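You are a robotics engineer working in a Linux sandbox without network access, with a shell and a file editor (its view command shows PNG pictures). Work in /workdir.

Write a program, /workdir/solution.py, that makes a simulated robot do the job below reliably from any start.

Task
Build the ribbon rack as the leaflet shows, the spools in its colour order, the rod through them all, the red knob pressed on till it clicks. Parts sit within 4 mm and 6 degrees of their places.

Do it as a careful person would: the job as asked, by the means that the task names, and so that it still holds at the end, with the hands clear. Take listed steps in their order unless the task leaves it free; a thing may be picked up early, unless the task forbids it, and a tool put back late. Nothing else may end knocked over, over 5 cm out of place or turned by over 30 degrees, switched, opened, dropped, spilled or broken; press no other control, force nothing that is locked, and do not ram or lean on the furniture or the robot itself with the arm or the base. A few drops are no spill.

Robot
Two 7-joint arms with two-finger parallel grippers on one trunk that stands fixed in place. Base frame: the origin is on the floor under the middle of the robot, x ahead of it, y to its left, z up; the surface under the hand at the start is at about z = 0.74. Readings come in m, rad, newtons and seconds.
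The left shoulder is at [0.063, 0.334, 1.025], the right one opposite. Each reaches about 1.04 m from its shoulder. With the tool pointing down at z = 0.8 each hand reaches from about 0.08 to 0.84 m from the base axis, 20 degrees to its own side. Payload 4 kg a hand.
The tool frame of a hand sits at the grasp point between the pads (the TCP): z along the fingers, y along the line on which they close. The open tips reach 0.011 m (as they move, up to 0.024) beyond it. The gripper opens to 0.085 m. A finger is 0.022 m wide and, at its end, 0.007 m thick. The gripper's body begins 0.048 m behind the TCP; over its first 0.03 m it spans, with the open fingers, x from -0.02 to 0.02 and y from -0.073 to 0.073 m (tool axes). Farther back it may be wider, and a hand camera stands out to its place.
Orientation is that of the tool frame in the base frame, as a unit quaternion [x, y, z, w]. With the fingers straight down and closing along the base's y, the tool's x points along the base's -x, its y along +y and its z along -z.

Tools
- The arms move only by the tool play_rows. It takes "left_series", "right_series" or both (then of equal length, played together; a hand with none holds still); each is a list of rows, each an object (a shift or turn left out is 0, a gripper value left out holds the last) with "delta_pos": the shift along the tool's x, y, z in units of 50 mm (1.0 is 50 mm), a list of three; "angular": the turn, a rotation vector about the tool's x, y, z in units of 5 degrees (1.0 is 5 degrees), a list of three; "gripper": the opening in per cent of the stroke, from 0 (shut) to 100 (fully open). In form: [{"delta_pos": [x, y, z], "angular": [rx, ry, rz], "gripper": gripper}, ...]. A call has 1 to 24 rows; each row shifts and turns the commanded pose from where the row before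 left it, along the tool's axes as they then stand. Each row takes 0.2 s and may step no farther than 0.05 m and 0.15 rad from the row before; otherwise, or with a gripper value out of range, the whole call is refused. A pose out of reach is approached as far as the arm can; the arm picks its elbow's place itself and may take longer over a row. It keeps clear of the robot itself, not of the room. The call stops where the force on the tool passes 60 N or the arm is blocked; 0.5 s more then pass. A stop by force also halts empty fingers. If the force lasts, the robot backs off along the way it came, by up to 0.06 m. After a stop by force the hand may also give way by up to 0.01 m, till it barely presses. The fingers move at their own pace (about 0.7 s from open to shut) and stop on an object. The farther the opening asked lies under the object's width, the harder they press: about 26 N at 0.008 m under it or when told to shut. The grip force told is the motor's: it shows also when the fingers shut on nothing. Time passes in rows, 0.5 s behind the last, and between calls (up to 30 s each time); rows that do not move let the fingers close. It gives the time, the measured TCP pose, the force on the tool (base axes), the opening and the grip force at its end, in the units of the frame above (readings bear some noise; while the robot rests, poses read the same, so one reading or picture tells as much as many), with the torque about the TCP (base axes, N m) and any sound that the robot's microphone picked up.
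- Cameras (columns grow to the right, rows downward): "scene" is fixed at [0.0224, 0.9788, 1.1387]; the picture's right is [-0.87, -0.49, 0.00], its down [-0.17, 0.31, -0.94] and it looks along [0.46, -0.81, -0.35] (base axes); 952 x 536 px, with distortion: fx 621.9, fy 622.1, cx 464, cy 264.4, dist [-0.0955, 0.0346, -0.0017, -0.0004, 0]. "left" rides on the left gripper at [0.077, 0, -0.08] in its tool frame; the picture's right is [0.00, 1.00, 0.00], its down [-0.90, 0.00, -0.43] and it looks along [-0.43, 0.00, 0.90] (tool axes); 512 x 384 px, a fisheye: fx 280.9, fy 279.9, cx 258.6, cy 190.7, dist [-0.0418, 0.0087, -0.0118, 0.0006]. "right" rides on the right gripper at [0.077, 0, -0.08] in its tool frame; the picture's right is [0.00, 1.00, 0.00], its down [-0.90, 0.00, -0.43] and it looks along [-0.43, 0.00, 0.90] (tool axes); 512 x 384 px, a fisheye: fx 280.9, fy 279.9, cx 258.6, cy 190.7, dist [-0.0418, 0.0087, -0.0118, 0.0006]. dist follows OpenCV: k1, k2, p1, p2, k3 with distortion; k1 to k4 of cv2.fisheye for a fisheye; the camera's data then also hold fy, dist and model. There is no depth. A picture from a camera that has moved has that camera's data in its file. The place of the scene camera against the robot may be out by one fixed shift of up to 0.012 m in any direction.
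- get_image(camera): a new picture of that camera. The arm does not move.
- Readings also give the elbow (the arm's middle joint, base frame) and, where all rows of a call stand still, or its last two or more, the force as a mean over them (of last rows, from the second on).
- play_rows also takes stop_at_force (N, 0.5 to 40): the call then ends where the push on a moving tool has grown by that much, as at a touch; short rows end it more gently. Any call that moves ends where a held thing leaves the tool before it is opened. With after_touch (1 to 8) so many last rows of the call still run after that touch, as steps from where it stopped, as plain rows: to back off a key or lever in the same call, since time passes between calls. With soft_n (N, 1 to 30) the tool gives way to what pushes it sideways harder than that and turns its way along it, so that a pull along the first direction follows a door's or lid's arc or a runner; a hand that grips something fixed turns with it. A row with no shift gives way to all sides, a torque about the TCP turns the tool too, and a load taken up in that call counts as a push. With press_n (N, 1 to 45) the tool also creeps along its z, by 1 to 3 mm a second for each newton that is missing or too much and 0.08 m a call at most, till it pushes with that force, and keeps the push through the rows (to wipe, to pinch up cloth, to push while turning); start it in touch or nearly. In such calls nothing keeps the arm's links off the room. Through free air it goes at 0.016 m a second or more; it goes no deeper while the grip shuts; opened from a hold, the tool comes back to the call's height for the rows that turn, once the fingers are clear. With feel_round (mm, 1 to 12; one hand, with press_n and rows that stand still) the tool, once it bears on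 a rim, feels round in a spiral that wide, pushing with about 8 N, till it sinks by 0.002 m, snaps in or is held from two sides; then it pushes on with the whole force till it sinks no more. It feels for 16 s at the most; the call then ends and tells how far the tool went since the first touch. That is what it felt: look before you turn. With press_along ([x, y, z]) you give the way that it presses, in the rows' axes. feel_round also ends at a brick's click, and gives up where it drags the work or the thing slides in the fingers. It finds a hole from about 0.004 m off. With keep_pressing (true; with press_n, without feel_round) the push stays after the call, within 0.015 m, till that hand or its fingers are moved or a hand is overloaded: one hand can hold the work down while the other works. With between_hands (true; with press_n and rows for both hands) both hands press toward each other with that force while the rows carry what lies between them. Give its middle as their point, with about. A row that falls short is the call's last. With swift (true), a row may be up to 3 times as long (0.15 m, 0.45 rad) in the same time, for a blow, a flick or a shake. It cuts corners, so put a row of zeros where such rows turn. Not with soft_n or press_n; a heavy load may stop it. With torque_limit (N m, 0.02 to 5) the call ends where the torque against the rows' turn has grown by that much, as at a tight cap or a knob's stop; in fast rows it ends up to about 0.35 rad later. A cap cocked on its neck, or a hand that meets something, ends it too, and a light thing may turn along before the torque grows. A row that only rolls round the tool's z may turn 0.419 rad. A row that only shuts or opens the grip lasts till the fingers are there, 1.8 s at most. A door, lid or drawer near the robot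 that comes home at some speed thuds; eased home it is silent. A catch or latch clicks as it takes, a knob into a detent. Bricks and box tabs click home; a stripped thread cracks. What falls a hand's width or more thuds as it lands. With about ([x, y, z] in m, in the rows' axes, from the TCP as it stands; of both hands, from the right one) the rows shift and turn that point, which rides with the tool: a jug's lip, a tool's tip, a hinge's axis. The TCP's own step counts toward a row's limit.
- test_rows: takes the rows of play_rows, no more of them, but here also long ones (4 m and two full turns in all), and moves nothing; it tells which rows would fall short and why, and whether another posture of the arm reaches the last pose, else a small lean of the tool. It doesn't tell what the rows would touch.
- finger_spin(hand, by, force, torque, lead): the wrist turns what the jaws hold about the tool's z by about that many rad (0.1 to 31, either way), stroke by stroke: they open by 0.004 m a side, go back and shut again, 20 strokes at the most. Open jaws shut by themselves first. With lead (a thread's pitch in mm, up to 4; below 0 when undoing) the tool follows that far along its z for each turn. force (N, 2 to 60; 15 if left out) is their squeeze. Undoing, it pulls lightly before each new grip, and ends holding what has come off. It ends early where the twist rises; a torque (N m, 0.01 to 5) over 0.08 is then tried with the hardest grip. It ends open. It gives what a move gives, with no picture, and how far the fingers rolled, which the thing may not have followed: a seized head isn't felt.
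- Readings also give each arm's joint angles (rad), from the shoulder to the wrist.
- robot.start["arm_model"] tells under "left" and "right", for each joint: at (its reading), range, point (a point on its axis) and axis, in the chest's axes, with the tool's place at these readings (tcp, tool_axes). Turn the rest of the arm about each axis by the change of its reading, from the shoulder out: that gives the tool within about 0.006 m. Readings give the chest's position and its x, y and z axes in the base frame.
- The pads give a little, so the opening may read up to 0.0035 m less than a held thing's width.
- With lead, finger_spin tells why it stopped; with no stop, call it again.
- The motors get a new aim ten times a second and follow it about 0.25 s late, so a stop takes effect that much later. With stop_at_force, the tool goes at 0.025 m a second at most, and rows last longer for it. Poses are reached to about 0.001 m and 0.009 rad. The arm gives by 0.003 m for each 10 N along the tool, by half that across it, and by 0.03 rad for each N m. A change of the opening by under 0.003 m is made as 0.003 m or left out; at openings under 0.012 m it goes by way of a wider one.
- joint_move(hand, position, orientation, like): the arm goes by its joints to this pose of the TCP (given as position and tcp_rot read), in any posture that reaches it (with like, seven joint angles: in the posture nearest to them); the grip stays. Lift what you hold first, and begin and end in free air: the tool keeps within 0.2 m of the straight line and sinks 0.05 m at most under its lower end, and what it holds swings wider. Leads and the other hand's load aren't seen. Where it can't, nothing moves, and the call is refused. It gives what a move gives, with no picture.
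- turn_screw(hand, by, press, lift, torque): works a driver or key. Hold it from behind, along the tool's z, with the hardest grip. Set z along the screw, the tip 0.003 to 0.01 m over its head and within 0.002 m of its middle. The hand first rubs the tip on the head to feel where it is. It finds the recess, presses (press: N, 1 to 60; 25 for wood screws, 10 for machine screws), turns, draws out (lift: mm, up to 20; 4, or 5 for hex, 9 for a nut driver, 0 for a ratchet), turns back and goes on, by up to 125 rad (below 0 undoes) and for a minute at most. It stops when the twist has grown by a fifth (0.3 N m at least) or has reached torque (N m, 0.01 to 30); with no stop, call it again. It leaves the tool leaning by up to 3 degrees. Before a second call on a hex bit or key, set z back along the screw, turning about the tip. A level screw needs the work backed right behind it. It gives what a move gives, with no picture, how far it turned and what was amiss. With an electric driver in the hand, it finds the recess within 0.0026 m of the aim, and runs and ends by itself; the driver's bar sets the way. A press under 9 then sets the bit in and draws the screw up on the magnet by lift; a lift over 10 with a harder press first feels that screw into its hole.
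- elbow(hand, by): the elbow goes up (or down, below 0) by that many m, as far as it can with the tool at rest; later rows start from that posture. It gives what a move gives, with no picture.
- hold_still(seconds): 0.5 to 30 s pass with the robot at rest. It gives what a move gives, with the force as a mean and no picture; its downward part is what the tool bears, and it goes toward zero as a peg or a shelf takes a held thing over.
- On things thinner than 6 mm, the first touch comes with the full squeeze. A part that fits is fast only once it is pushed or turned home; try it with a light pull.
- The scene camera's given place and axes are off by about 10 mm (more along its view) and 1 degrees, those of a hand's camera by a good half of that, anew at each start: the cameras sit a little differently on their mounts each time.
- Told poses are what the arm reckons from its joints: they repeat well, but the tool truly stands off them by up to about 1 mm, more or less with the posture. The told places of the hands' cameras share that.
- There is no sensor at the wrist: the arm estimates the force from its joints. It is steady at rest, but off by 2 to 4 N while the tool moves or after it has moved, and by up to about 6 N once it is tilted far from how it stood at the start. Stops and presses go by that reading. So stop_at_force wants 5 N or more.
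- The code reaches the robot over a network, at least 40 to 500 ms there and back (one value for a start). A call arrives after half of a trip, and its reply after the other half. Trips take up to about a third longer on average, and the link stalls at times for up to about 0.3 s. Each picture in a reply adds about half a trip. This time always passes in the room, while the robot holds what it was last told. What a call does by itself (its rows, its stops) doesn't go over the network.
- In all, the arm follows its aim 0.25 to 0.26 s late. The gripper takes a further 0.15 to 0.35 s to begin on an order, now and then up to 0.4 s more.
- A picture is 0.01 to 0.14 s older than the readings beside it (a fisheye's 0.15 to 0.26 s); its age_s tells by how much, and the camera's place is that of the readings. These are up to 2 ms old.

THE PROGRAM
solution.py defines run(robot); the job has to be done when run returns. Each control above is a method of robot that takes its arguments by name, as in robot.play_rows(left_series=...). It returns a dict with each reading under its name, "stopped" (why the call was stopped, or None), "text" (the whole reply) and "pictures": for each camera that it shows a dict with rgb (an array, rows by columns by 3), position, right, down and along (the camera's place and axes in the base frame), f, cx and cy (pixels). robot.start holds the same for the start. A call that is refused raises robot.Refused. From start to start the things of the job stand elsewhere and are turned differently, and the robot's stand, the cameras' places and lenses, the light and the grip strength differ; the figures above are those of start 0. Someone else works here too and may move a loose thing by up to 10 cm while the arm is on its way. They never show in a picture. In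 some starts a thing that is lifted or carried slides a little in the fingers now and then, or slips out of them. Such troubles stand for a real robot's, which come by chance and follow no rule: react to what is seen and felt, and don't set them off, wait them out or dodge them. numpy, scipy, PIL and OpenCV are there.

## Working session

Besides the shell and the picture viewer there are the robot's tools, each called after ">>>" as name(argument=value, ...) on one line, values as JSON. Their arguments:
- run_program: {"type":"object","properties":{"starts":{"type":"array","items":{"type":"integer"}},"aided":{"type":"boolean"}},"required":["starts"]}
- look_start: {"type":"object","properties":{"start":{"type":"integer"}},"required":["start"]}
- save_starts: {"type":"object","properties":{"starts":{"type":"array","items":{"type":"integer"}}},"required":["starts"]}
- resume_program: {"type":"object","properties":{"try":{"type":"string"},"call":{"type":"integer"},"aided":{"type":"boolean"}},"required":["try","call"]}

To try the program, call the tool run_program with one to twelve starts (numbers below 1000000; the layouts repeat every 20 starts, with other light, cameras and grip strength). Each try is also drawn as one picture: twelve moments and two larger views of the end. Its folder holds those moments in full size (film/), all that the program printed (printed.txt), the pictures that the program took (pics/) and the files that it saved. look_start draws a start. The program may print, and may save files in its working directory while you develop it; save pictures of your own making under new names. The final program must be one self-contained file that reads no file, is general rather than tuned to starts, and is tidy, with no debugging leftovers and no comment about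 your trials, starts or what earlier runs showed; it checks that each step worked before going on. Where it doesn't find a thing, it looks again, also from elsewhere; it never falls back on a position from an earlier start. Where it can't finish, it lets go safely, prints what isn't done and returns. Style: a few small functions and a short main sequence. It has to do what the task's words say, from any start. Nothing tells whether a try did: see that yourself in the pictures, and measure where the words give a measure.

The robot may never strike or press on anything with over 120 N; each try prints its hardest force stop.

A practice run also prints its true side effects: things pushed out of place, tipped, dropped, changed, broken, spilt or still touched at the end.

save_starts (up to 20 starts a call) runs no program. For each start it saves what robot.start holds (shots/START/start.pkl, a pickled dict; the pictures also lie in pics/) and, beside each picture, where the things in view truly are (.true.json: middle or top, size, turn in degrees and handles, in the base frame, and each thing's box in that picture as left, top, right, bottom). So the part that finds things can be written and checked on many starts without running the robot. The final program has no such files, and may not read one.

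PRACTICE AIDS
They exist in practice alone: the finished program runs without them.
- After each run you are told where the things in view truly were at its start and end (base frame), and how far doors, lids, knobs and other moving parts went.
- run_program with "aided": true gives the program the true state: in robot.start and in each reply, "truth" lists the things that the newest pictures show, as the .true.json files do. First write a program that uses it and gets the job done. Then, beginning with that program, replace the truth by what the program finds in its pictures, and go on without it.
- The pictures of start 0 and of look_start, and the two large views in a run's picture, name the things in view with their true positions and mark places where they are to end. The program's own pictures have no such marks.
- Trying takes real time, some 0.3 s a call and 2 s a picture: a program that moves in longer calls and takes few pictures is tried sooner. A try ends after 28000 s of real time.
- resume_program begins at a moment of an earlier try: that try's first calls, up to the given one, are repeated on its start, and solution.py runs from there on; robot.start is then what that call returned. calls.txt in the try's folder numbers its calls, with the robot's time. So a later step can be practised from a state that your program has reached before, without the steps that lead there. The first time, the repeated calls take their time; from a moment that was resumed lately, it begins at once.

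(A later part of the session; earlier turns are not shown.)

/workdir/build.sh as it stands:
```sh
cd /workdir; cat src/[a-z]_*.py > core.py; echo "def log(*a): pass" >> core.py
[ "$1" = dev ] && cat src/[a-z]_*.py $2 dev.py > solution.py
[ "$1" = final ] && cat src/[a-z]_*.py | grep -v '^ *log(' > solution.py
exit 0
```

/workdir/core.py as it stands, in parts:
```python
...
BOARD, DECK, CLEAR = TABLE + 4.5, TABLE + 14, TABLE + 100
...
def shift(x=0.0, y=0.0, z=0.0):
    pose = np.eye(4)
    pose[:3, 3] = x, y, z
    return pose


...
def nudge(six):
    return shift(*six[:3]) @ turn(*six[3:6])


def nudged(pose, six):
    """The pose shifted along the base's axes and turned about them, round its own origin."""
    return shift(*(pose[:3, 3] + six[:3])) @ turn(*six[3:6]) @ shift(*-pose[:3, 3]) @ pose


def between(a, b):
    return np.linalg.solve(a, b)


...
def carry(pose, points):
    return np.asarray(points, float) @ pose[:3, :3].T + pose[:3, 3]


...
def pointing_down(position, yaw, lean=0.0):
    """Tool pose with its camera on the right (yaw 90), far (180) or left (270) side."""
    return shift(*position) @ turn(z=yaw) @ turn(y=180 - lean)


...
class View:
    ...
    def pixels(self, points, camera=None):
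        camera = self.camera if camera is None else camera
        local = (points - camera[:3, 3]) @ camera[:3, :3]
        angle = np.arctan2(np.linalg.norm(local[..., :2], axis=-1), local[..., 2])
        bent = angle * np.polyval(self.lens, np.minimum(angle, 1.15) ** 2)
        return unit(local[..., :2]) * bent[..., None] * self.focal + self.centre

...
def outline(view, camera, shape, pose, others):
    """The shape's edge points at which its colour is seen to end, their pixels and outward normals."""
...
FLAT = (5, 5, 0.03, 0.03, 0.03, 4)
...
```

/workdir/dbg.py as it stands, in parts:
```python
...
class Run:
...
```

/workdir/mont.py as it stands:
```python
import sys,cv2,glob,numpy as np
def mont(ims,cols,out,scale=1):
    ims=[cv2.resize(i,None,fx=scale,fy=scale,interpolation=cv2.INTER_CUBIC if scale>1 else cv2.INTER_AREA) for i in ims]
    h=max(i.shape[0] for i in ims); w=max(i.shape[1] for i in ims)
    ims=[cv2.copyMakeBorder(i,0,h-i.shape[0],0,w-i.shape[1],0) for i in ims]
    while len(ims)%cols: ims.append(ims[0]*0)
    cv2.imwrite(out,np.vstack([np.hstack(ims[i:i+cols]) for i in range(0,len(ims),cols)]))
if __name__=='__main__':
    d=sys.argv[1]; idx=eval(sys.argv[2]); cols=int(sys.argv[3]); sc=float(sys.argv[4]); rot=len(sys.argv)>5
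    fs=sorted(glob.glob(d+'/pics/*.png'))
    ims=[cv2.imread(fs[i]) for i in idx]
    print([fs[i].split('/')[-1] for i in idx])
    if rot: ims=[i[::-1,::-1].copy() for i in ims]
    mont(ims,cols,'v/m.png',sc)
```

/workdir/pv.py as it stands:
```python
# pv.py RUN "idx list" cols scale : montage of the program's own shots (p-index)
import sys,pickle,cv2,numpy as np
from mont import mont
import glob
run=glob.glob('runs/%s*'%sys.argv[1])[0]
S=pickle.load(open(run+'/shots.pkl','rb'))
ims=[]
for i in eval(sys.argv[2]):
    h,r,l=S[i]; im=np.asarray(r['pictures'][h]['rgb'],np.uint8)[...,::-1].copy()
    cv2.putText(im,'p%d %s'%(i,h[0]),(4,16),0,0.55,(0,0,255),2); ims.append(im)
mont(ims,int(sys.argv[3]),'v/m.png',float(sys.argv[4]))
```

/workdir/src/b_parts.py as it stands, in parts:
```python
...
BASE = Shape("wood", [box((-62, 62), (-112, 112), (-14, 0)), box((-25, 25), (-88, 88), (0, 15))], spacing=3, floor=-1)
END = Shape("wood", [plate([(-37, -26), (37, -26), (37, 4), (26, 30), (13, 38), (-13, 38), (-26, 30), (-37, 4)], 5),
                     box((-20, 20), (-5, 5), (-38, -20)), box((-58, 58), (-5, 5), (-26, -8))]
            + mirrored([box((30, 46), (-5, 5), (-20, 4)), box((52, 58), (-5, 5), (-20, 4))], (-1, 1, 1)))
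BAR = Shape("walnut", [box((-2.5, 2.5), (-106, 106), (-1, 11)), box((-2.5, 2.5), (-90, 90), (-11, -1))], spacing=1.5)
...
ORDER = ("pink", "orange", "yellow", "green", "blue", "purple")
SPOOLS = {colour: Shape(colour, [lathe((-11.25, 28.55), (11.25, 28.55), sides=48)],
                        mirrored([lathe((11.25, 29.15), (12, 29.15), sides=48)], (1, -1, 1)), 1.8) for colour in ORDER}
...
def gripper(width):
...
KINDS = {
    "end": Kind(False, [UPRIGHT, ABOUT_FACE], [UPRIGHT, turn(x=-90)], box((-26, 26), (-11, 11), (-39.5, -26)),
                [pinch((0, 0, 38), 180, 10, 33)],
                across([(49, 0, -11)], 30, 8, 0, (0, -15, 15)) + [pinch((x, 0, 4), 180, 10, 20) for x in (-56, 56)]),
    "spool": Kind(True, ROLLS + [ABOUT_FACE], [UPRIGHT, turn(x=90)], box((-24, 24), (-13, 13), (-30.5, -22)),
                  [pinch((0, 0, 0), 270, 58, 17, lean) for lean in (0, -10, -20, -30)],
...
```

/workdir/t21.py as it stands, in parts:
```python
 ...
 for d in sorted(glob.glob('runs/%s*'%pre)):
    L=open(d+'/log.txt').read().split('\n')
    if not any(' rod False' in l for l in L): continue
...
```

View /workdir/v/m.png

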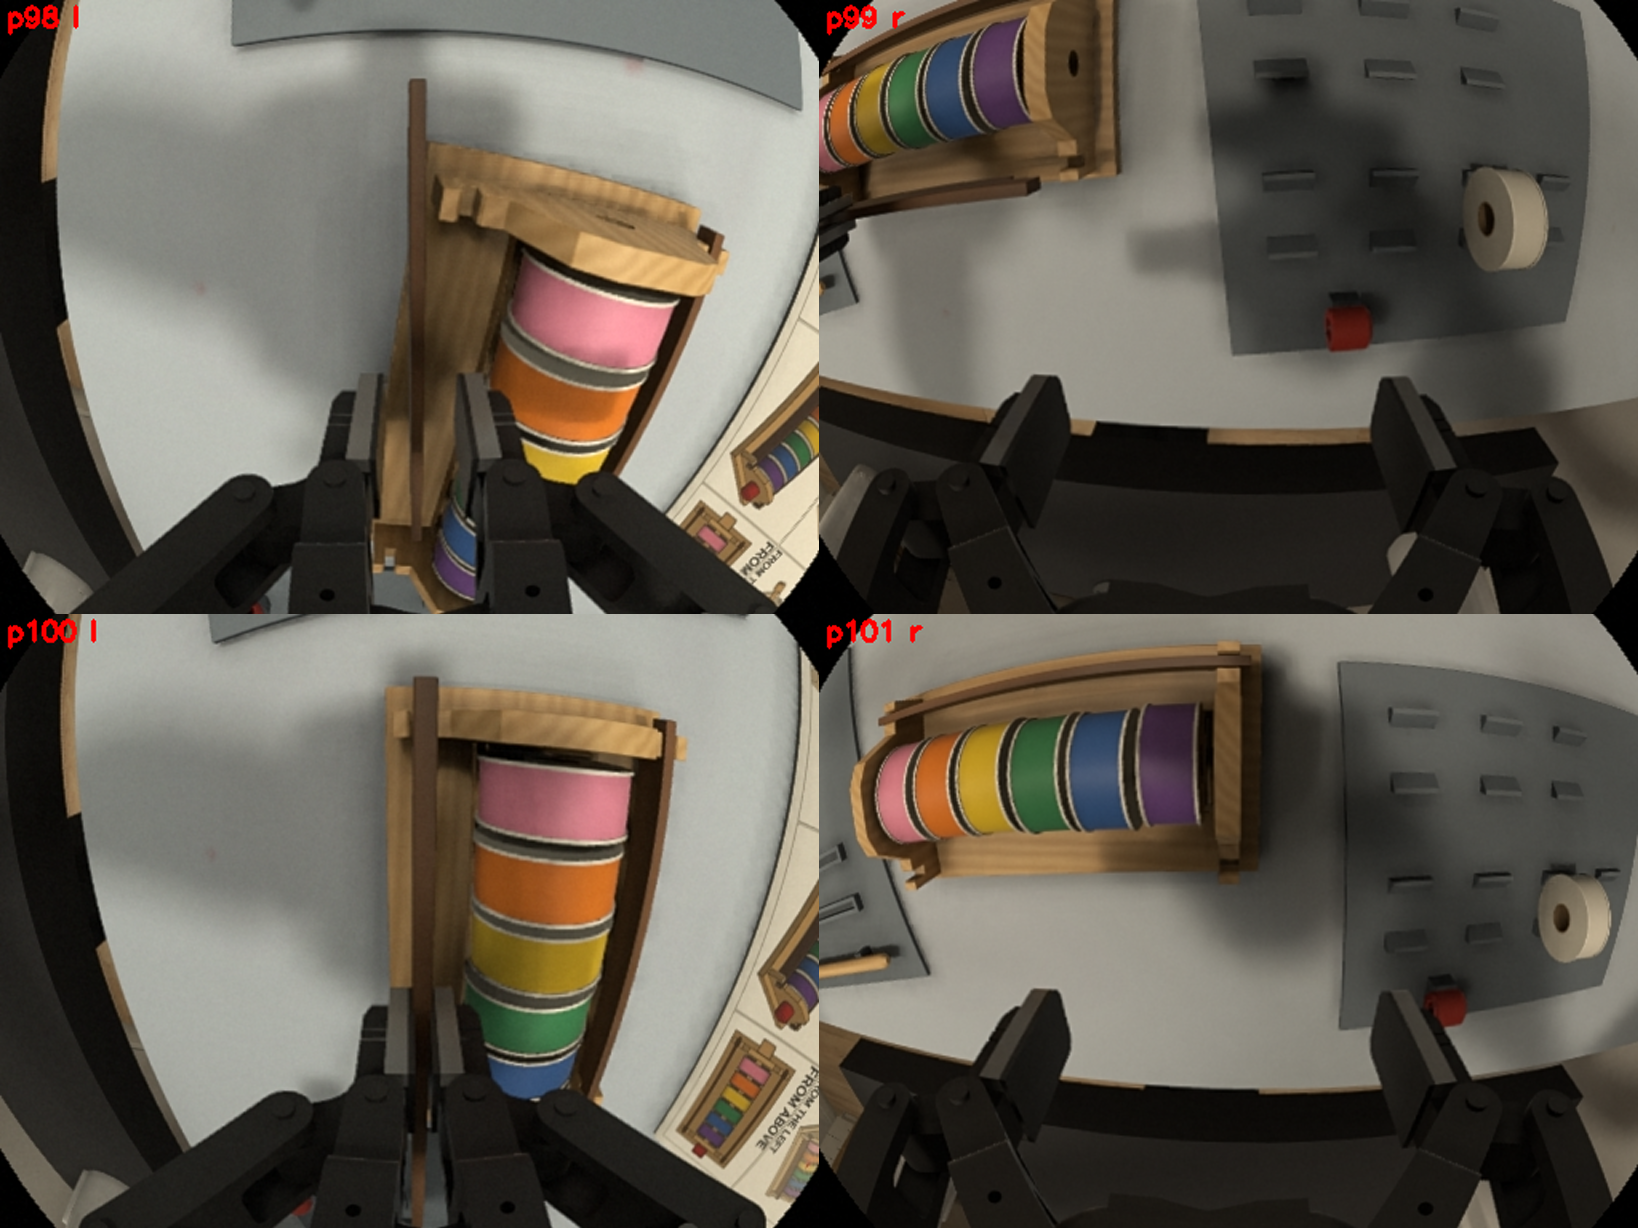

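```bash
cd /workdir && grep -n "seat_bar" -A6 runs/018_start20/*.py 2>/dev/null | head; ls runs/018_start20; grep -n "def seat_bar" -A6 src_v1/*.py | head -20
```

```text
1070:def seat_bar(bench, bar):
1071-    convey(bench, bar, (0, 0, 65))
1072-    bench.base = measure(bench, bar, pointing_down((bar.place[0, 3] + 30, -170, 150), 180))
1073-    bar.hand.align(tool_for(bench, bar, (0, 0, 45)), (0.3, 1, 0.15))
1074-    lower(bench, bar, 26)
1075-
1076-
--
1141:STEPS = {"end": seat_end, "spool": seat_spool, "bar": seat_bar, "rod": thread_rod, "knob": press_knob}
1142-
calls.txt
film
film.png
log.txt
pics
printed.txt
shots.pkl
solution.py
trace.txt
src_v1/e_task.py:237:def seat_bar(bench, bar):
src_v1/e_task.py-238-    bench.park(bench.right)
src_v1/e_task.py-239-    convey(bench, bar, (0, 0, 65))
src_v1/e_task.py-240-    measure(bench, bar, pointing_down((bar.place[0, 3] + 30, -170, 150), 180))
src_v1/e_task.py-241-    bar.hand.align(tool_for(bench, bar, (0, 0, 40)), (0.3, 1, 0.15))
src_v1/e_task.py-242-    lower(bench, bar, 26)
src_v1/e_task.py-243-
```

```bash
cd /workdir && grep -a -e 'measure .* bar' -e 'down .* bar' -e 'round .* bar' runs/019*/log.txt | cut -c10-220 | sed 's/\/log.txt//' ; grep -a -h 'calib left' runs/019*/log.txt runs/018_start24/log.txt | sed 's/.*</</' 
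```

```text
start32:#408 p102 measure far bar [-0.65 1.07 0.14 -0.07 0.72 0.21] [-0.76 -0.77 -0.69] [129 57 4 147 30 14 30 16] [153 86 6 147 51 15 61 27] [-1.04 0.38 0.35 -0.72 0.07 0.21]
start32:#414 p102 down far bar [-0.36 -0.24 1.25 0.16 0.06 -0.3]
start32:#441 p111 measure near bar [-0.29 0.76 -0.4 0.03 0.56 0.31] [0.09 0.19 0.01] [154 38 134 51 42 13 29 19] [169 59 134 51 57 16 47 26] [-0.66 0.08 -0.24 -0.56 -0.03 0.31]
start32:#450 p111 down near bar [0.66 -0.4 6.66 -0.42 -0.05 -0.01]
start32:#486 p123 measure near bar [1.26 0.35 -2.1 -0.06 0.11 0.15] [0.64 0.85 0.15] [124 59 134 39 34 13 4 5] [153 82 134 39 47 16 46 28] [-0.33 -1.3 -2.13 -0.11 0.06 0.15]
start32:#492 p123 down near bar [-0.12 -0.18 7.06 -0.62 -0.08 0.16]
start32:#532 p136 measure near bar [2.28 0.91 -0.71 -0.11 0.34 0.11] [0.24 0.34 0.17] [133 73 130 39 26 13 4 5] [157 84 133 39 51 15 46 25] [-0.91 -2.41 -1.17 -0.34 0.11 0.11]
start32:#541 p136 down near bar [0.05 -0.4 2.98 -0.31 -0.05 0.3]
start34:#424 p116 measure far bar [-0.92 1.09 -2.13 0.06 0.26 0.13] [-0.37 0.11 -0.08] [109 232 6 142 29 4 44 20] [148 256 6 145 51 5 65 28] [-1.03 0.81 -1.85 -0.26 -0.06 0.13]
start34:#429 p116 down far bar [0.24 -0.3 2.22 0.26 -0.1 -0.04]
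start34:#454 p124 measure near bar [-1.66 1.09 3.93 -0.02 4.69 0.08] [0.13 0.31 -0.14] [152 233 136 83 49 0 46 21] [180 243 136 83 57 1 80 27] [-1.08 0.31 5.17 -4.69 0.02 0.08]
start34:#458 p124 down near bar [0.49 0.21 1.58 0.31 0.02 -0.05]
start38:#378 p100 measure far bar [0.54 0.02 -0.88 -0.15 0.11 0.2] [-0.24 -0.18 -0.23] [105 228 6 143 46 15 45 14] [139 268 6 146 65 16 68 24] [-0.02 -0.58 -1.14 -0.11 0.15 0.2]
start38:#386 p100 down far bar [0.31 -0.37 1.88 0.12 0.02 -0.12]
start38:#414 p108 measure near bar [0 -0.16 0.76 -0.06 -0.17 0.26] [-0.48 -0.45 -0.29] [150 226 131 82 52 5 30 21] [159 263 133 85 58 6 47 28] [0.22 0.06 -0.38 0.17 0.06 0.26]
start38:#423 p108 down near bar [0.38 -0.18 0.8 -0.1 -0.14 -0.02]
<440.4 73.1 754.0 h2.74>{ribbon ra [440, 72, 754] y-87.0 t0}
<472.0 134.0 754.0 h9.83>{ribbon ra [471, 133, 754] y-80.0 t0}
<541.4 65.6 754.0 h-9.27>{ribbon ra [541, 64, 754] y-99.0 t0}
<446.2 62.5 754.0 h-3.21>{ribbon ra [445, 62, 754] y-93.0 t0}
<426.0 106.8 754.0 h-4.69>{ribbon ra [426, 107, 754] y-95.0 t0}
<488.8 9.7 754.0 h3.01>{ribbon ra [488, 11, 754] y-87.0 t0}
<542.2 57.3 754.0 h12.11>{ribbon ra [541, 56, 754] y-78.0 t0}
<485.7 24.2 754.0 h9.55>{ribbon ra [487, 24, 754] y-80.0 t0}
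<477.3 62.7 754.0 h2.45>{ribbon ra [477, 62, 754] y-87.0 t0}
```

```bash
cd /workdir && sed -n '404,414p;438,452p' runs/019_start32/trace.txt | cut -c1-260; grep -a -l 'leafl' runs/01[789]*/log.txt runs/020*/log.txt; grep -a -m1 'leafl' runs/01[789]*/log.txt | cut -c1-250
```

```text
404 t611.2 l [517 161.3 871.7] [0.639, 0.769, 0.0, 0.002] F[-0.2, 0.1, -0.7] w0.0047  
405 t611.9 l [517.8 160.7 859.7] [0.639, 0.769, 0.0, 0.002] F[0.2, -0.2, 0.1] w0.0047  
406 t613.5 r [581.9 -15.6 905.1] [0.996, 0.092, 0.002, 0.0] F[0.0, -0.4, 2.6] w0.0853  
407 picture p101 right
408 picture p102 left
409 t615.5 l [516.8 160.3 838.7] [0.643, 0.766, -0.002, 0.005] F[-0.8, -0.8, -0.7] w0.0047  
410 t617.7 l [516.2 159.7 820.3] [0.643, 0.766, -0.002, 0.005] F[-0.2, -0.8, -0.8] w0.0047 {'stop_at_force': 7.0} 
411 t618.5 l [517.5 160.6 820.5] [0.643, 0.766, -0.001, 0.006] F[-0.2, -0.5, -0.8] w0.0047  
412 t619.2 l [516 160.8 820.2] [0.643, 0.766, -0.001, 0.006] F[0.0, -0.1, -0.6] w0.0047  
413 t620.0 l [516.1 160.8 820.1] [0.643, 0.766, -0.001, 0.006] F[-0.1, -0.3, -0.6] w0.0047  
414 t623.2 l [516.1 160.1 795.4] [0.644, 0.765, -0.004, 0.003] F[0.2, 0.5, 0.8] w0.0047 {'stop_at_force': 7.0} ["stopped in row 12 (left hand): the force on the tool changed by as much as was asked; the commanded pose now lies on the row's line, as far along a
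438 t660.4 l [421.4 143 858.8] [0.642, 0.767, 0.0, 0.002] F[-0.6, 0.2, -0.8] w0.0047  
439 t661.8 r [484 -33.7 904.1] [0.996, 0.087, 0.003, 0.0] F[-2.4, 1.1, -1.5] w0.0853  
440 picture p110 right
441 picture p111 left
442 t663.9 l [420.6 143.9 838.2] [0.639, 0.769, -0.002, 0.004] F[1.3, 0.0, -0.3] w0.0047  
443 t666.1 l [420.6 143.3 820.1] [0.639, 0.769, -0.002, 0.004] F[-0.6, -0.7, -0.1] w0.0047 {'stop_at_force': 7.0} 
444 t666.8 l [420.6 143.3 820.2] [0.639, 0.769, -0.002, 0.004] F[-0.5, -0.7, 0.0] w0.0047  
445 t667.6 l [420.5 142.9 818.9] [0.639, 0.769, -0.002, 0.004] F[-0.3, -0.4, 0.3] w0.0047  
446 t668.4 l [420 144.2 820.1] [0.639, 0.769, -0.002, 0.004] F[-0.3, -0.6, -0.2] w0.0047  
447 t669.1 l [419.8 142.6 819.1] [0.639, 0.769, -0.002, 0.004] F[0.4, -1.4, 0.2] w0.0047  
448 t669.9 l [420.1 142.5 819.6] [0.639, 0.769, -0.002, 0.004] F[0.5, -1.6, -0.1] w0.0047  
449 t670.7 l [421.1 143.2 819.6] [0.639, 0.769, -0.002, 0.004] F[0.0, -2.2, -0.4] w0.0047  
450 t673.4 l [421 143.1 800.1] [0.639, 0.769, -0.005, 0.007] F[0.5, -1.3, 0.2] w0.0047 {'stop_at_force': 7.0} ["stopped in row 11 (left hand): the force on the tool changed by as much as was asked; the commanded pose now lies on the row's line, as far along as
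451 t674.5 l [420.8 143.3 799.8] [0.639, 0.769, -0.003, 0.004] F[0.4, -0.7, -0.5] w0.013  
452 t675.9 l [420.8 144 860.4] [0.639, 0.769, -0.003, 0.004] F[0.9, 0.8, -1.5] w0.013  
runs/019_start34/log.txt
runs/020_start39/log.txt
runs/019_start34/log.txt:#239 p69 TROUBLE fit_part orange spool the fingers did not close on it |orange spoo [585, 49, 769] y-3.0 t90; rack leafle [716, 74, 873] y-91.0 t0
```

```bash
cd /workdir && sh build.sh && cat > t30.py <<'E'
from dbg import *
import copy
R=Run('020_start44'); v0=R.v(99); mount=between(v0.tool,v0.camera)
def view(tool,w):
    v=copy.copy(v0); v.tool=tool; v.camera=tool@mount; v.gripper=[(gripper(w),tool)]; return v
base=shift(480,80,DECK)
ends=[shift(0,y,26) for y in (-96,96)]
spools=[(SPOOLS[c],base@shift(0,72.5-29*i,29.5)) for i,c in enumerate(ORDER)]
g=KINDS['bar'].holds[0]
def study(bx,looks):
    grip=np.linalg.inv(g.pose); tool=base@shift(bx,0,19+65)@g.pose
    views=[view(base@l,85) for l in looks]+[view(tool,5)]
    around=spools+[(gripper(5),tool)]+([(BAR,base@shift(49,0,19))] if bx<0 else [])
    spread=np.array([3,.6,3,.3,4,1,*FLAT]+[.7,.7,.5]*len(looks)+[0,0,0])
    def model(x):
        b=nudged(base,x[6:]); pieces=[(BAR,tool@nudge(x)@grip),(BASE,b)]+[(END,b@e) for e in ends]
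        return [(v,shift(*x[12+3*k:15+3*k])@v.camera,*p,pieces[:i]+pieces[i+1:]+around+v.gripper) for i,p in enumerate(pieces) for k,v in enumerate(views)]
    O=[outline(*m) for m in model(0*spread)]
    def mis(x): return np.concatenate([((v.pixels(carry(p,o[0]),c)-o[1])*o[2]).sum(1)/max(1,len(o[0])/15)**.5 for (v,c,_,p,_),o in zip(model(x*spread),O)])
    J=np.array([mis(d*1e-3)/1e-3 for d in np.eye(len(spread))])/0.6
    C=np.linalg.inv(J@J.T+np.eye(len(spread)))
    def rel(x):
        x=x*spread; P=between(nudged(base,x[6:]),tool@nudge(x)@grip); return carry(P,[(0,-96,0),(0,96,0)]).ravel()
    G=np.array([(rel(d*1e-3)-rel(0*d))/1e-3 for d in np.eye(len(spread))])
    return np.sqrt(np.diag(G.T@C@G)),[len(o[0]) for o in O]
for bx in (49,-49):
    for l in [((bx+30,-170,150),180),((bx-50,-170,150),180),((-15,-170,150),180),((40,-170,150),180),((30,-170,110),180),((-70,-160,120),110),((20,-160,120),110),((-20,-150,110),110),((-20,-150,110),90),((-20,-150,110),130),((0,-160,110),150),((bx*-.5,-150,110),110)]:
        print(bx,l,*study(bx,[pointing_down(*l)]))
E
OMP_NUM_THREADS=1 python t30.py
```

```text
49 ((79, -170, 150), 180) [0.3  0.33 0.5  0.22 0.33 0.93] [142, 137, 6, 144, 55, 2, 68, 28]
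49 ((-1, -170, 150), 180) [0.26 0.39 0.71 0.28 0.39 2.6 ] [89, 137, 64, 144, 57, 2, 53, 28]
49 ((-15, -170, 150), 180) [0.22 0.43 0.77 0.29 0.43 3.1 ] [93, 137, 134, 144, 51, 2, 48, 28]
49 ((40, -170, 150), 180) [0.28 0.36 0.57 0.24 0.36 1.5 ] [148, 137, 38, 144, 63, 2, 80, 28]
49 ((30, -170, 110), 180) [0.26 0.32 0.47 0.23 0.32 1.33] [140, 137, 4, 144, 48, 2, 35, 28]
49 ((-70, -160, 120), 110) [0.25 0.37 0.36 0.23 0.37 2.05] [65, 137, 105, 144, 39, 2, 61, 28]
49 ((20, -160, 120), 110) [0.22 0.44 0.54 0.23 0.44 2.31] [49, 137, 83, 144, 43, 2, 56, 28]
49 ((-20, -150, 110), 110) [0.23 0.44 0.54 0.28 0.44 3.08] [3, 137, 65, 144, 55, 2, 36, 28]
49 ((-20, -150, 110), 90) [0.25 0.4  0.46 0.19 0.4  1.06] [130, 137, 120, 144, 45, 2, 88, 28]
49 ((-20, -150, 110), 130) [0.2  0.41 0.46 0.24 0.41 2.34] [44, 137, 79, 144, 46, 2, 30, 28]
49 ((0, -160, 110), 150) [0.21 0.45 0.6  0.29 0.45 2.85] [93, 137, 95, 144, 39, 2, 30, 28]
49 ((-24.5, -150, 110), 110) [0.22 0.39 0.43 0.27 0.39 2.79] [14, 137, 67, 144, 53, 2, 36, 28]
-49 ((-19, -170, 150), 180) [0.28 0.32 0.49 0.19 0.32 0.92] [156, 128, 134, 79, 50, 1, 47, 23]
-49 ((-99, -170, 150), 180) [0.22 0.41 0.71 0.26 0.41 2.66] [89, 128, 8, 79, 28, 1, 0, 23]
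-49 ((-15, -170, 150), 180) [0.28 0.32 0.49 0.19 0.32 0.88] [152, 128, 136, 79, 56, 1, 50, 23]
-49 ((40, -170, 150), 180) [0.3  0.29 0.39 0.18 0.29 0.53] [94, 128, 38, 79, 72, 1, 107, 23]
-49 ((30, -170, 110), 180) [0.28 0.26 0.32 0.18 0.26 0.57] [42, 128, 4, 79, 56, 1, 35, 23]
-49 ((-70, -160, 120), 110) [0.2  0.49 0.66 0.27 0.49 3.14] [167, 128, 78, 79, 43, 1, 22, 23]
-49 ((20, -160, 120), 110) [0.27 0.37 0.41 0.2  0.37 1.21] [149, 128, 122, 79, 48, 1, 92, 23]
-49 ((-20, -150, 110), 110) [0.24 0.38 0.45 0.22 0.38 1.57] [148, 128, 63, 79, 62, 1, 35, 23]
-49 ((-20, -150, 110), 90) [0.21 0.44 0.5  0.25 0.44 2.37] [74, 128, 27, 79, 52, 1, 45, 23]
-49 ((-20, -150, 110), 130) [0.25 0.35 0.42 0.2  0.35 1.07] [164, 128, 110, 79, 52, 1, 30, 23]
-49 ((0, -160, 110), 150) [0.27 0.32 0.37 0.2  0.32 1.25] [116, 128, 95, 79, 44, 1, 46, 23]
-49 ((24.5, -150, 110), 110) [0.27 0.35 0.38 0.2  0.35 1.12] [140, 128, 125, 79, 49, 1, 84, 23]
```

```bash
cd /workdir && sed -i '/^for bx in/,$d' t30.py && cat >> t30.py <<'E'
for bx in (49,-49):
    for xs in ((-20,70),(-20,60)):
        print(bx,xs,*study(bx,[pointing_down((x,-170,150),180) for x in xs]))
E
OMP_NUM_THREADS=1 python t30.py; python pv.py 020_start40 "[77,78,88,89]" 2 1.6; sed -n '335,342p' runs/020_start40/trace.txt | cut -c1-200
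```

```text
49 (-20, 70) [0.2  0.31 0.45 0.2  0.31 1.02] [157, 136, 137, 131, 6, 144, 50, 52, 2, 47, 69, 28]
49 (-20, 60) [0.2  0.3  0.44 0.2  0.3  1.16] [157, 98, 137, 131, 6, 144, 50, 48, 2, 47, 75, 28]
-49 (-20, 70) [0.26 0.26 0.34 0.17 0.26 0.49] [155, 109, 128, 133, 6, 79, 50, 67, 1, 47, 112, 23]
-49 (-20, 60) [0.26 0.26 0.35 0.17 0.26 0.45] [155, 121, 128, 133, 6, 79, 50, 63, 1, 47, 116, 23]
335 t590.5 l [414.2 387.3 812.5] [0.731, -0.682, 0.014, -0.015] F[0.3, -0.2, -0.7] w0.0376  
336 picture p89 left
337 t592.1 l [412.7 387.7 809.5] [0.731, -0.682, 0.014, -0.015] F[0.6, 0.4, -0.6] w0.0376  
338 t594.8 l [414.9 387.2 777.9] [0.731, -0.682, 0.013, -0.014] F[0.4, -0.6, 0.3] w0.0376 {'stop_at_force': 7.0} ["stopped in row 9 (left hand): the force on the tool changed by as much as was asked; 
339 t595.8 l [414.3 387.9 780.2] [0.731, -0.682, 0.014, -0.015] F[0.0, -0.1, -1.5] w0.0376  
340 t596.8 l [414.4 387.9 780.2] [0.731, -0.682, 0.014, -0.015] F[-0.1, -0.1, -1.6] w0.0376  
341 t598.4 l [412.6 388.1 840.5] [0.731, -0.682, 0.014, -0.015] F[0.6, 0.2, -1.1] w0.0376  
342 t599.7 l [411.3 387.8 870.5] [0.731, -0.682, 0.014, -0.015] F[0.1, -0.9, -1.2] w0.0376  
```

View /workdir/v/m.png

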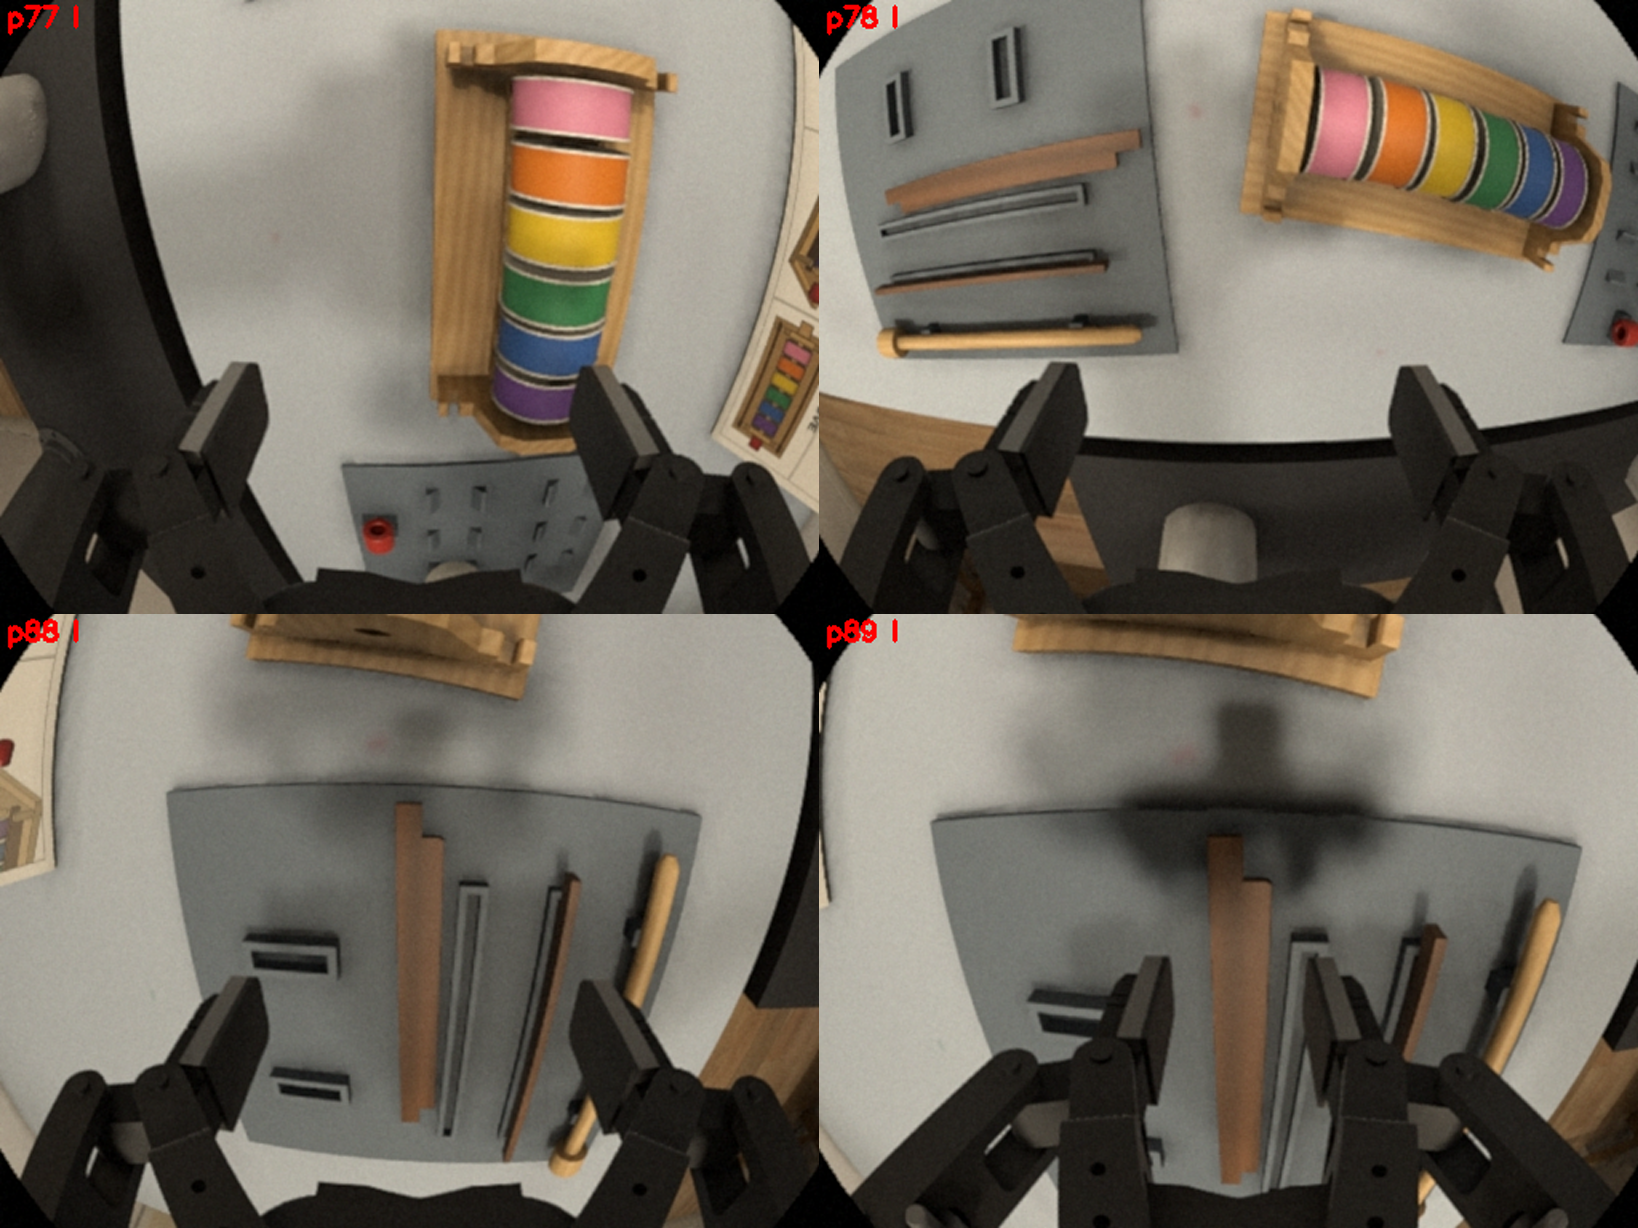

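```bash
cd /workdir && grep -a -v -e hang -e cand -e check -e doubt -e stored runs/020_start39/log.txt | sed -n '/^#435/,/^#700/p' | cut -c1-200 | head -70
```

```text
#435 p109 TROUBLE fit_part far bar FORCED DROP -0.09 |
#438 p110 base 0.99 175 [0.14 0.29 0.04] <531.9 73.2 754.0 h-9.12>{ribbon ra [532, 72, 754] y-99.0 t0}
#446 p114 identify far bar 0.93 <439.0 375.2 757.4 h-11.10>{guide bar [440, 374, 756] y-101.0 t90} [0.19 0.98 0]
#446 p114 grasp far bar 85.01 right False 16 [19.6 -4.48 0] -100.99 [16.12 -51.07 -4.32]
#450 p115 pick far bar 0.95 277 [-0.42 -1.26 -1.5 -0.03] <440.3 373.7 757.4 h-10.98>{guide bar [440, 374, 756] y-101.0 t90}
#452 p116 pick far bar 0.96 243 [0.12 -0.13 0.44 0.02] <439.8 373.6 757.4 h-11.04>{guide bar [440, 374, 756] y-101.0 t90}
#456 p116 gripped right 22.00 [0.06 -0.32 -0.11 0.33 0.07 -0.15]
#460 p116 grasp far bar 36.22 left True 16 [-43.9 -5.58 0] -158.48 [0 16 20.99]
#462 p117 pick far bar 0.25 338 [-4.18 0.45 4.05 0.48] <470.6 65.2 904.0 h-71.76>{guide bar [472, 60, 903] y-162.0 t29}
#462 p117 TROUBLE fit_part far bar it is not where it was |guide bar [472, 60, 903] y-162.0 t29
#465 p118 base 1.00 171 [-0.21 -0.42 -0.08] <531.6 72.8 754.0 h-9.20>{ribbon ra [532, 72, 754] y-99.0 t0}
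#478 p121 identify far bar 0.98 <389.4 73.7 743.7 h0.22>{guide bar [389, 73, 742] y-90.0 t90} [-0 1 -0.01]
#478 p121 grasp far bar 93.48 right False 16 [-0.32 4.22 0] -89.79 [-17.75 72 0]
#481 p122 pick far bar 0.99 217 [0.05 -0.17 0.66 -0.01] <388.7 73.9 743.8 h-179.92>{guide bar [389, 73, 742] y-90.0 t90}
#483 p123 pick far bar 0.95 199 [0.01 -0.21 0.14 0.01] <388.6 74.1 743.8 h-179.84>{guide bar [389, 73, 742] y-90.0 t90}
#486 p123 gripped right 22.00 [0.9 1.78 -3.11 -0.41 0.22 -0.1]
#489 p123 grasp far bar 20.65 left True 16 [-29.74 0.02 0] -179.75 [0 16 20.99]
#491 p124 pick far bar 0.89 372 [-3.96 -1.91 2.26 -0.36] <500.1 52.6 909.2 h-90.20>{guide bar [500, 50, 907] y180.0 t33}
#493 p125 pick far bar 0.87 138 [0.27 0.01 -0.15 -0.01] <500.1 52.3 909.2 h-90.21>{guide bar [500, 50, 907] y180.0 t33}
#496 p125 gripped left 5.30 [0.12 0.25 -0.09 -0.28 0.18 -0.36]
#504 p127 measure far bar [0.27 -0.64 0.28 0.03 1.08 0.03] [-0.15 -0.19 -0.03] [67 105 65 146 26 25 28 15] [87 114 65 148 58 25 52 17] [0.66 -0.66 0.28 -1.08 -0.03 0.03]
#509 p127 down far bar [0.82 -0.02 2.41 0.6 -0.01 0.12]
#515 p128 base 1.00 175 [-0.12 0.25 0.14] <531.4 72.9 754.0 h-9.09>{ribbon ra [532, 72, 754] y-99.0 t0}
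#516 p129 base 1.00 174 [0.41 -0.08 -0.11] <531.8 72.7 754.0 h-9.20>{ribbon ra [532, 72, 754] y-99.0 t0}
#516 p129 grasp near bar -6.73 left True 16 [-0 0 0] -97.88 [0 16 20.99]
#518 p130 pick near bar 0.92 272 [-1.84 0.26 0 -0.26] <482.6 368.9 757.0 h-8.14>{guide bar [483, 368, 757] y-98.0 t0}
#520 p131 pick near bar 0.80 274 [0.69 -0.01 0 0.09] <483.3 368.7 757.0 h-8.05>{guide bar [483, 368, 757] y-98.0 t0}
#527 p131 gripped left 4.90 [0.29 0.57 -0.91 -0.15 0.17 -0.02]
#531 p132 TROUBLE fit_part near bar FORCED DROP 0.23 |guide bar [550, 290, 759] y-93.0 t91
#533 p133 base 1.00 176 [0.5 0.2 0.23] <532.3 72.8 754.0 h-8.96>{ribbon ra [532, 72, 754] y-99.0 t0}
#541 p137 identify near bar 0.91 <550.1 290.2 759.4 h-2.72>{guide bar [550, 290, 759] y-93.0 t91} [0.05 0.99 0.14]
#541 p137 grasp near bar 74.48 right False 16 [8.13 -2.86 0] -92.89 [17.15 -45 4.6]
#545 p138 pick near bar 1.00 248 [0.3 -0.94 -0.73 0.01] <550.8 289.3 759.4 h-2.69>{guide bar [550, 290, 759] y-93.0 t91}
#547 p139 pick near bar 0.98 219 [-0.04 -0.13 0.25 0.02] <550.6 289.1 759.4 h-2.59>{guide bar [550, 290, 759] y-93.0 t91}
#553 p139 gripped right 22.00 [-0.3 0.61 -1.51 -0.08 0.4 -0.17]
#557 p139 grasp near bar 6.18 left True 16 [-15 0.08 0] 179.91 [0 16 20.99]
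#559 p140 pick near bar 0.44 313 [-6.61 1.44 1.77 0.82] <476.8 52.6 911.8 h-89.25>{guide bar [477, 48, 910] y-179.0 t29}
#559 p140 TROUBLE fit_part near bar it is not where it was |guide bar [477, 48, 910] y-179.0 t29; rack leafle [808, 82, 873] y-96.0 t0
#562 p141 base 0.99 171 [-1.3 0.17 -0.1] <531.0 73.2 754.0 h-9.06>{ribbon ra [532, 72, 754] y-99.0 t0}
#577 p145 identify near bar 0.98 <392.5 75.0 743.6 h0.01>{guide bar [392, 74, 742] y-90.0 t90} [-0 1 -0]
#577 p145 grasp near bar 86.38 right False 16 [-0.13 1.8 0] -89.99 [-17.75 72 0]
#580 p146 pick near bar 0.99 217 [0.01 -0.27 0.24 0] <392.3 75.3 743.6 h-179.99>{guide bar [392, 74, 742] y-90.0 t90}
#582 p147 pick near bar 0.99 201 [0 0.13 0.16 0] <392.1 75.1 743.6 h-179.89>{guide bar [392, 74, 742] y-90.0 t90}
#585 p147 gripped right 22.00 [0.72 1.83 -2.73 -0.18 0.29 -0.05]
#588 p147 grasp near bar 20.93 left True 16 [-29.84 -0.15 0] -179.75 [0 16 20.99]
#590 p148 pick near bar 0.97 297 [-4.04 -2.14 2.32 -0.02] <499.8 51.7 910.5 h-89.77>{guide bar [500, 50, 909] y-180.0 t31}
#592 p149 pick near bar 0.85 136 [-0.17 0.11 0.09 -0.02] <499.9 51.9 910.5 h-89.79>{guide bar [501, 50, 909] y-180.0 t31}
#595 p149 gripped left 5.30 [-0.53 0.15 -0.07 -0.43 -0.39 -0.14]
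#603 p151 measure near bar [1.18 -0.37 -0.09 0 1.31 0.09] [0.93 -0.69 -0.15] [77 109 8 91 18 7 0 13] [86 123 8 91 31 8 0 22] [0.4 -1.65 0.46 -1.31 -0 0.09]
#611 p151 down near bar [0.13 0.11 2.47 0.34 -0.07 0.11]
#617 p152 base 0.99 112 [-0.27 0.08 0.2] <531.7 72.6 754.0 h-9.00>{ribbon ra [532, 72, 754] y-99.0 t0}
#621 p154 base 1.00 109 [0.07 -0.61 -0.06] <531.7 72.0 754.0 h-9.06>{ribbon ra [532, 72, 754] y-99.0 t0}
#623 p155 grasp rod 31.69 left True 16 [-19.81 2.76 0] -97.95 [0 117.62 12.7]
#625 p156 pick rod 0.99 181 [0.63 -1.41 -0 0.22] <393.0 380.3 764.0 h-7.72>{spool rod [394, 380, 764] y172.0 t90}
#627 p157 pick rod 1.00 222 [0.29 -0.42 -0 0.05] <393.2 379.9 764.0 h-7.67>{spool rod [394, 380, 764] y172.0 t90}
#630 p157 gripped left 25.50 [0.11 -0.55 0.07 -0.05 -0.24 -0]
#638 p160 measure rod [1.89 -0.32 -3.38 -0 0.47 -0.49] [1.12 1.26 -0.13] [60 192 22 5 21 0 22 12 2 51 55 12] [81 195 26 8 21 0 48 29 16 75 80 19] [-0.61 -3.2 -1.95 -0.47 -0.17 -0.46]
#645 p161 base 1.00 107 [-0.28 -0.66 0.06] <532.4 72.7 754.0 h-9.13>{ribbon ra [532, 72, 754] y-99.0 t0}
#646 p161 rod False [-0.5 203.39 -0.01 -0.37 0.09 -0.29]
#647 p162 base 0.98 108 [0.12 0.01 -0.02] <532.5 72.7 754.0 h-9.15>{ribbon ra [532, 72, 754] y-99.0 t0}
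#648 p162 rod False [0.39 180.29 0.08 -0.22 0.1 -0.27]
#649 p163 base 0.98 107 [0.03 0.05 0.03] <532.6 72.7 754.0 h-9.12>{ribbon ra [532, 72, 754] y-99.0 t0}
#650 p163 rod False [0.2 149.99 0.32 -0.29 0.01 -0.29]
#651 p164 base 0.98 107 [-0.05 -0.02 0.02] <532.5 72.7 754.0 h-9.09>{ribbon ra [532, 72, 754] y-99.0 t0}
#652 p164 rod False [0.15 119.4 0.42 -0.29 0.01 -0.31]
#653 p165 base 0.98 107 [-0.02 0.02 -0] <532.5 72.7 754.0 h-9.10>{ribbon ra [532, 72, 754] y-99.0 t0}
#654 p165 rod False [-0.41 89.73 1.18 -0.22 0.1 -0.32]
#655 p166 base 0.99 107 [-0.03 -0.05 0.08] <532.5 72.7 754.0 h-9.02>{ribbon ra [532, 72, 754] y-99.0 t0}
#656 p166 rod False [-1.21 60.14 1.59 -0.37 0.09 -0.4]
#657 p167 base 0.99 107 [-0.02 0.05 -0.02] <532.5 72.7 754.0 h-9.04>{ribbon ra [532, 72, 754] y-99.0 t0}
```

```bash
cd /workdir && grep -a calib runs/020_start46/log.txt | cut -c1-250; grep -a -v -e hang -e cand -e check -e doubt -e stored runs/020_start46/log.txt | sed -n '/^#404/,/^#520/p' | cut -c1-170 | head -60
```

```text
#14 p5 calib right [-5.15 -0.19 14.4 -0 0.26 0.23] [189 230 227 167 211 116] [0 0 3 0 1 41] <547.6 74.2 754.0 h-8.83>{ribbon ra [546, 75, 754] y-99.0 t0}
#27 p11 calib left [2.78 -4.1 -10.11 0.12 -0.28 0.11] [156 156 226 185 215 39] [1 0 0 0 0 52] <545.9 76.1 754.0 h-8.54>{ribbon ra [546, 75, 754] y-99.0 t0}
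#28 p11 TROUBLE calibrate  the pictures of the base do not agree |
#39 p17 calib left [3.04 -3.68 -10.3 0.24 -0.34 0.24] [143 156 226 186 215 92] [1 0 0 0 0 0] <545.7 75.8 754.0 h-8.78>{ribbon ra [546, 75, 754] y-99.0 t0}
#404 p108 TROUBLE fit_part rod FORCED DROP 0.61 |spool rod [552, 343, 763] y-177.0 t90
#406 p109 base 1.00 107 [-0.8 -0.33 0.07] <545.2 76.4 754.0 h-8.59>{ribbon ra [545, 76, 754] y-98.0 t0}
#414 p113 identify rod 0.71 <551.6 344.9 762.7 h2.84>{spool rod [552, 343, 763] y-177.0 t90} [-0.05 1 0]
#414 p113 grasp rod 32.74 left True 16 [-19.97 -1.02 0] -87.06 [0 117.62 12.7]
#416 p114 pick rod 1.00 203 [-1.69 -0.61 -0 -0.5] <550.4 343.8 764.0 h2.43>{spool rod [552, 343, 763] y-177.0 t90}
#418 p115 pick rod 1.00 184 [0.27 0.63 -0 0.16] <550.6 344.5 764.0 h2.59>{spool rod [552, 343, 763] y-177.0 t90}
#424 p115 gripped left 25.70 [1.04 -0.58 -0.28 -0.08 -0.22 -0.28]
#432 p118 measure rod [-1.44 0.14 0.5 -0 0.81 -0.08] [-1.49 0.36 -0.12] [55 181 43 5 18 0 6 15 5 34 53 1] [84 186 44 8 18 0 18 25 18 55 82 14] [-0.29 1.4 1.76 -0.81 -0.02
#442 p119 base 0.92 114 [3.13 -2.27 -0.16] <546.5 74.0 754.0 h-8.88>{ribbon ra [545, 76, 754] y-98.0 t0}
#443 p119 rod False [-0.76 204.37 0.25 -0.01 -0.22 0.01]
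#444 p120 base 0.93 105 [-0.33 0.67 -0.17] <546.3 74.7 754.0 h-9.05>{ribbon ra [546, 76, 754] y-99.0 t0}
#445 p120 rod False [0.89 180.37 0.36 -0.01 -0.13 0.66]
#446 p121 base 0.92 111 [1.42 -0.03 -0.77] <547.7 74.5 754.0 h-9.82>{ribbon ra [547, 75, 754] y-99.0 t0}
#447 p121 rod False [0.29 149.66 0.99 -0.02 -0.18 1.19]
#448 p122 base 0.89 111 [1.07 -0.32 -0.52] <548.7 74.0 754.0 h-10.34>{ribbon ra [548, 75, 754] y-100.0 t0}
#449 p122 rod False [0.55 119.99 1.46 -0.01 -0.13 1.95]
#450 p123 base 0.95 111 [1.04 -0.29 -0.49] <549.7 73.5 754.0 h-10.83>{ribbon ra [549, 74, 754] y-100.0 t0}
#451 p123 rod False [-0.24 89.37 0.76 -0.01 -0.13 2.44]
#452 p124 base 0.95 107 [-0.02 -0.1 0] <549.6 73.4 754.0 h-10.83>{ribbon ra [549, 74, 754] y-100.0 t0}
#453 p124 rod False [-0.56 59.68 1.48 0.18 -0.26 2.55]
#454 p125 base 0.93 107 [-0.03 0.15 0] <549.6 73.6 754.0 h-10.83>{ribbon ra [549, 74, 754] y-100.0 t0}
#455 p125 rod False [0.15 35.42 1.46 -0.01 -0.13 2.44]
#456 p126 base 0.93 107 [-0.11 -0.05 -0.01] <549.5 73.5 754.0 h-10.84>{ribbon ra [549, 74, 754] y-100.0 t0}
#457 p126 rod False [0.98 13.95 1.22 -0.09 -0.19 2.63]
#458 p127 base 0.58 108 [0.76 -1.54 0.59] <550.0 71.9 754.0 h-10.26>{ribbon ra [548, 64, 754] y-100.0 t0}
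#458 p127 TROUBLE? base again 0.73 79 <545.4 46.8 754.0 h-10.10>{ribbon ra [548, 64, 754] y-100.0 t0}
#458 p127 TROUBLE fit_part rod it does not go through |rack base [548, 64, 754] y-100.0 t0; spool rod [553, 89, 785] y172.0 t90
#464 p128 base 0.56 111 [0.79 -0.01 -0.57] <546.2 46.7 754.0 h-10.67>{ribbon ra [549, 64, 754] y-100.0 t0}
#464 p128 TROUBLE? base again 0.98 106 <549.2 62.6 754.0 h-10.68>{ribbon ra [549, 64, 754] y-100.0 t0}
#466 p129 base 0.98 102 [-0.4 1.27 0.07] <549.0 64.0 754.0 h-10.61>{ribbon ra [549, 64, 754] y-100.0 t0}
#475 p133 measure rod [0.19 -0.23 -0.01 0.02 0.01 0.01] [-1.35 -0 0.02] [56 177 38 6 19 0 7 19 3 50 52 1] [85 181 39 8 19 0 15 28 16 55 80 15] [-0.03 1.23 1.83 -0.82 -0.0
#483 p134 base 0.95 114 [1.68 -2.68 -0.43] <548.8 61.0 754.0 h-11.02>{ribbon ra [549, 64, 754] y-100.0 t0}
#484 p134 rod False [-0.19 204.36 0.73 -0.04 -0.05 0.29]
#485 p135 base 0.97 101 [1.04 2.03 0] <550.2 62.8 754.0 h-11.02>{ribbon ra [549, 63, 754] y-101.0 t0}
#486 p135 rod False [0.37 180.37 0.26 0.04 -0.09 0.46]
#487 p136 base 0.92 109 [0.65 -0.26 -0.18] <550.8 62.4 754.0 h-11.20>{ribbon ra [550, 63, 754] y-101.0 t0}
#488 p136 rod False [-0.43 149.15 0.76 0.04 -0.06 0.8]
#489 p137 base 0.94 108 [0.32 -0.13 -0.16] <551.1 62.3 754.0 h-11.35>{ribbon ra [550, 63, 754] y-101.0 t0}
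#490 p137 rod False [0.31 120.57 0.48 0.13 0.01 0.87]
#491 p138 base 0.94 109 [0.46 -0.01 -0.42] <551.6 62.2 754.0 h-11.77>{ribbon ra [551, 63, 754] y-102.0 t0}
#492 p138 rod False [-0.13 89.86 0.78 0.13 -0.13 1.39]
#493 p139 base 0.95 108 [0.03 -0.03 -0.07] <551.6 62.1 754.0 h-11.84>{ribbon ra [551, 63, 754] y-102.0 t0}
#494 p139 rod False [0.64 59.93 0.36 0.04 -0.06 1.44]
#495 p140 base 0.92 108 [-0.01 -0.01 -0.07] <551.6 62.1 754.0 h-11.91>{ribbon ra [551, 63, 754] y-102.0 t0}
#496 p140 rod False [-0.05 35.5 1.58 0.13 -0.13 1.53]
#497 p141 base 0.94 108 [0.01 -0.05 -0.08] <551.6 62.1 754.0 h-12.00>{ribbon ra [551, 63, 754] y-102.0 t0}
#498 p141 rod False [0.02 14.04 1.2 0.12 -0.03 1.26]
#499 p142 base 0.75 109 [0.72 -3.07 0.51] <551.7 58.9 754.0 h-11.48>{ribbon ra [552, 62, 754] y-101.0 t0}
#499 p142 TROUBLE? base again 0.68 88 <550.6 54.0 754.0 h-11.46>{ribbon ra [552, 62, 754] y-101.0 t0}
#500 p142 rod False [0.8 0.9 1.28 0.23 -0.19 1.2]
#501 p143 base 0.89 103 [0.95 -0.09 0.45] <552.6 58.6 754.0 h-11.03>{ribbon ra [552, 60, 754] y-101.0 t0}
#507 p144 base 0.99 99 [-0.59 2.02 0.15] <552.4 60.7 754.0 h-10.88>{ribbon ra [552, 59, 754] y-101.0 t0}
#510 p145 base 0.96 104 [0.52 -0.87 -0.24] <552.7 59.8 754.0 h-11.12>{ribbon ra [552, 59, 754] y-101.0 t0}
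#512 p146 bore 12.00 0.50 <405.5 -148.6 765.0 h-13.48>{red end k [406, -145, 765] y20.0 t90} [0.23 0.97 0]
#512 p146 grasp knob -1.05 right True 16 [4.9 -0.98 0] -101.26 [-0 -4.66 18.94]
#514 p147 pick knob 0.86 69 [1.71 0.74 -0 -2.82] <406.3 -146.4 765.0 h-14.09>{red end k [406, -145, 765] y20.0 t90}
#516 p148 pick knob 0.87 70 [-0.18 -0.42 -0 -0.15] <406.1 -146.8 765.0 h-14.24>{red end k [406, -145, 765] y20.0 t90}
#520 p148 gripped right 25.90 [-0.04 -0.43 0.44 0.05 -0.34 -0.82]
```

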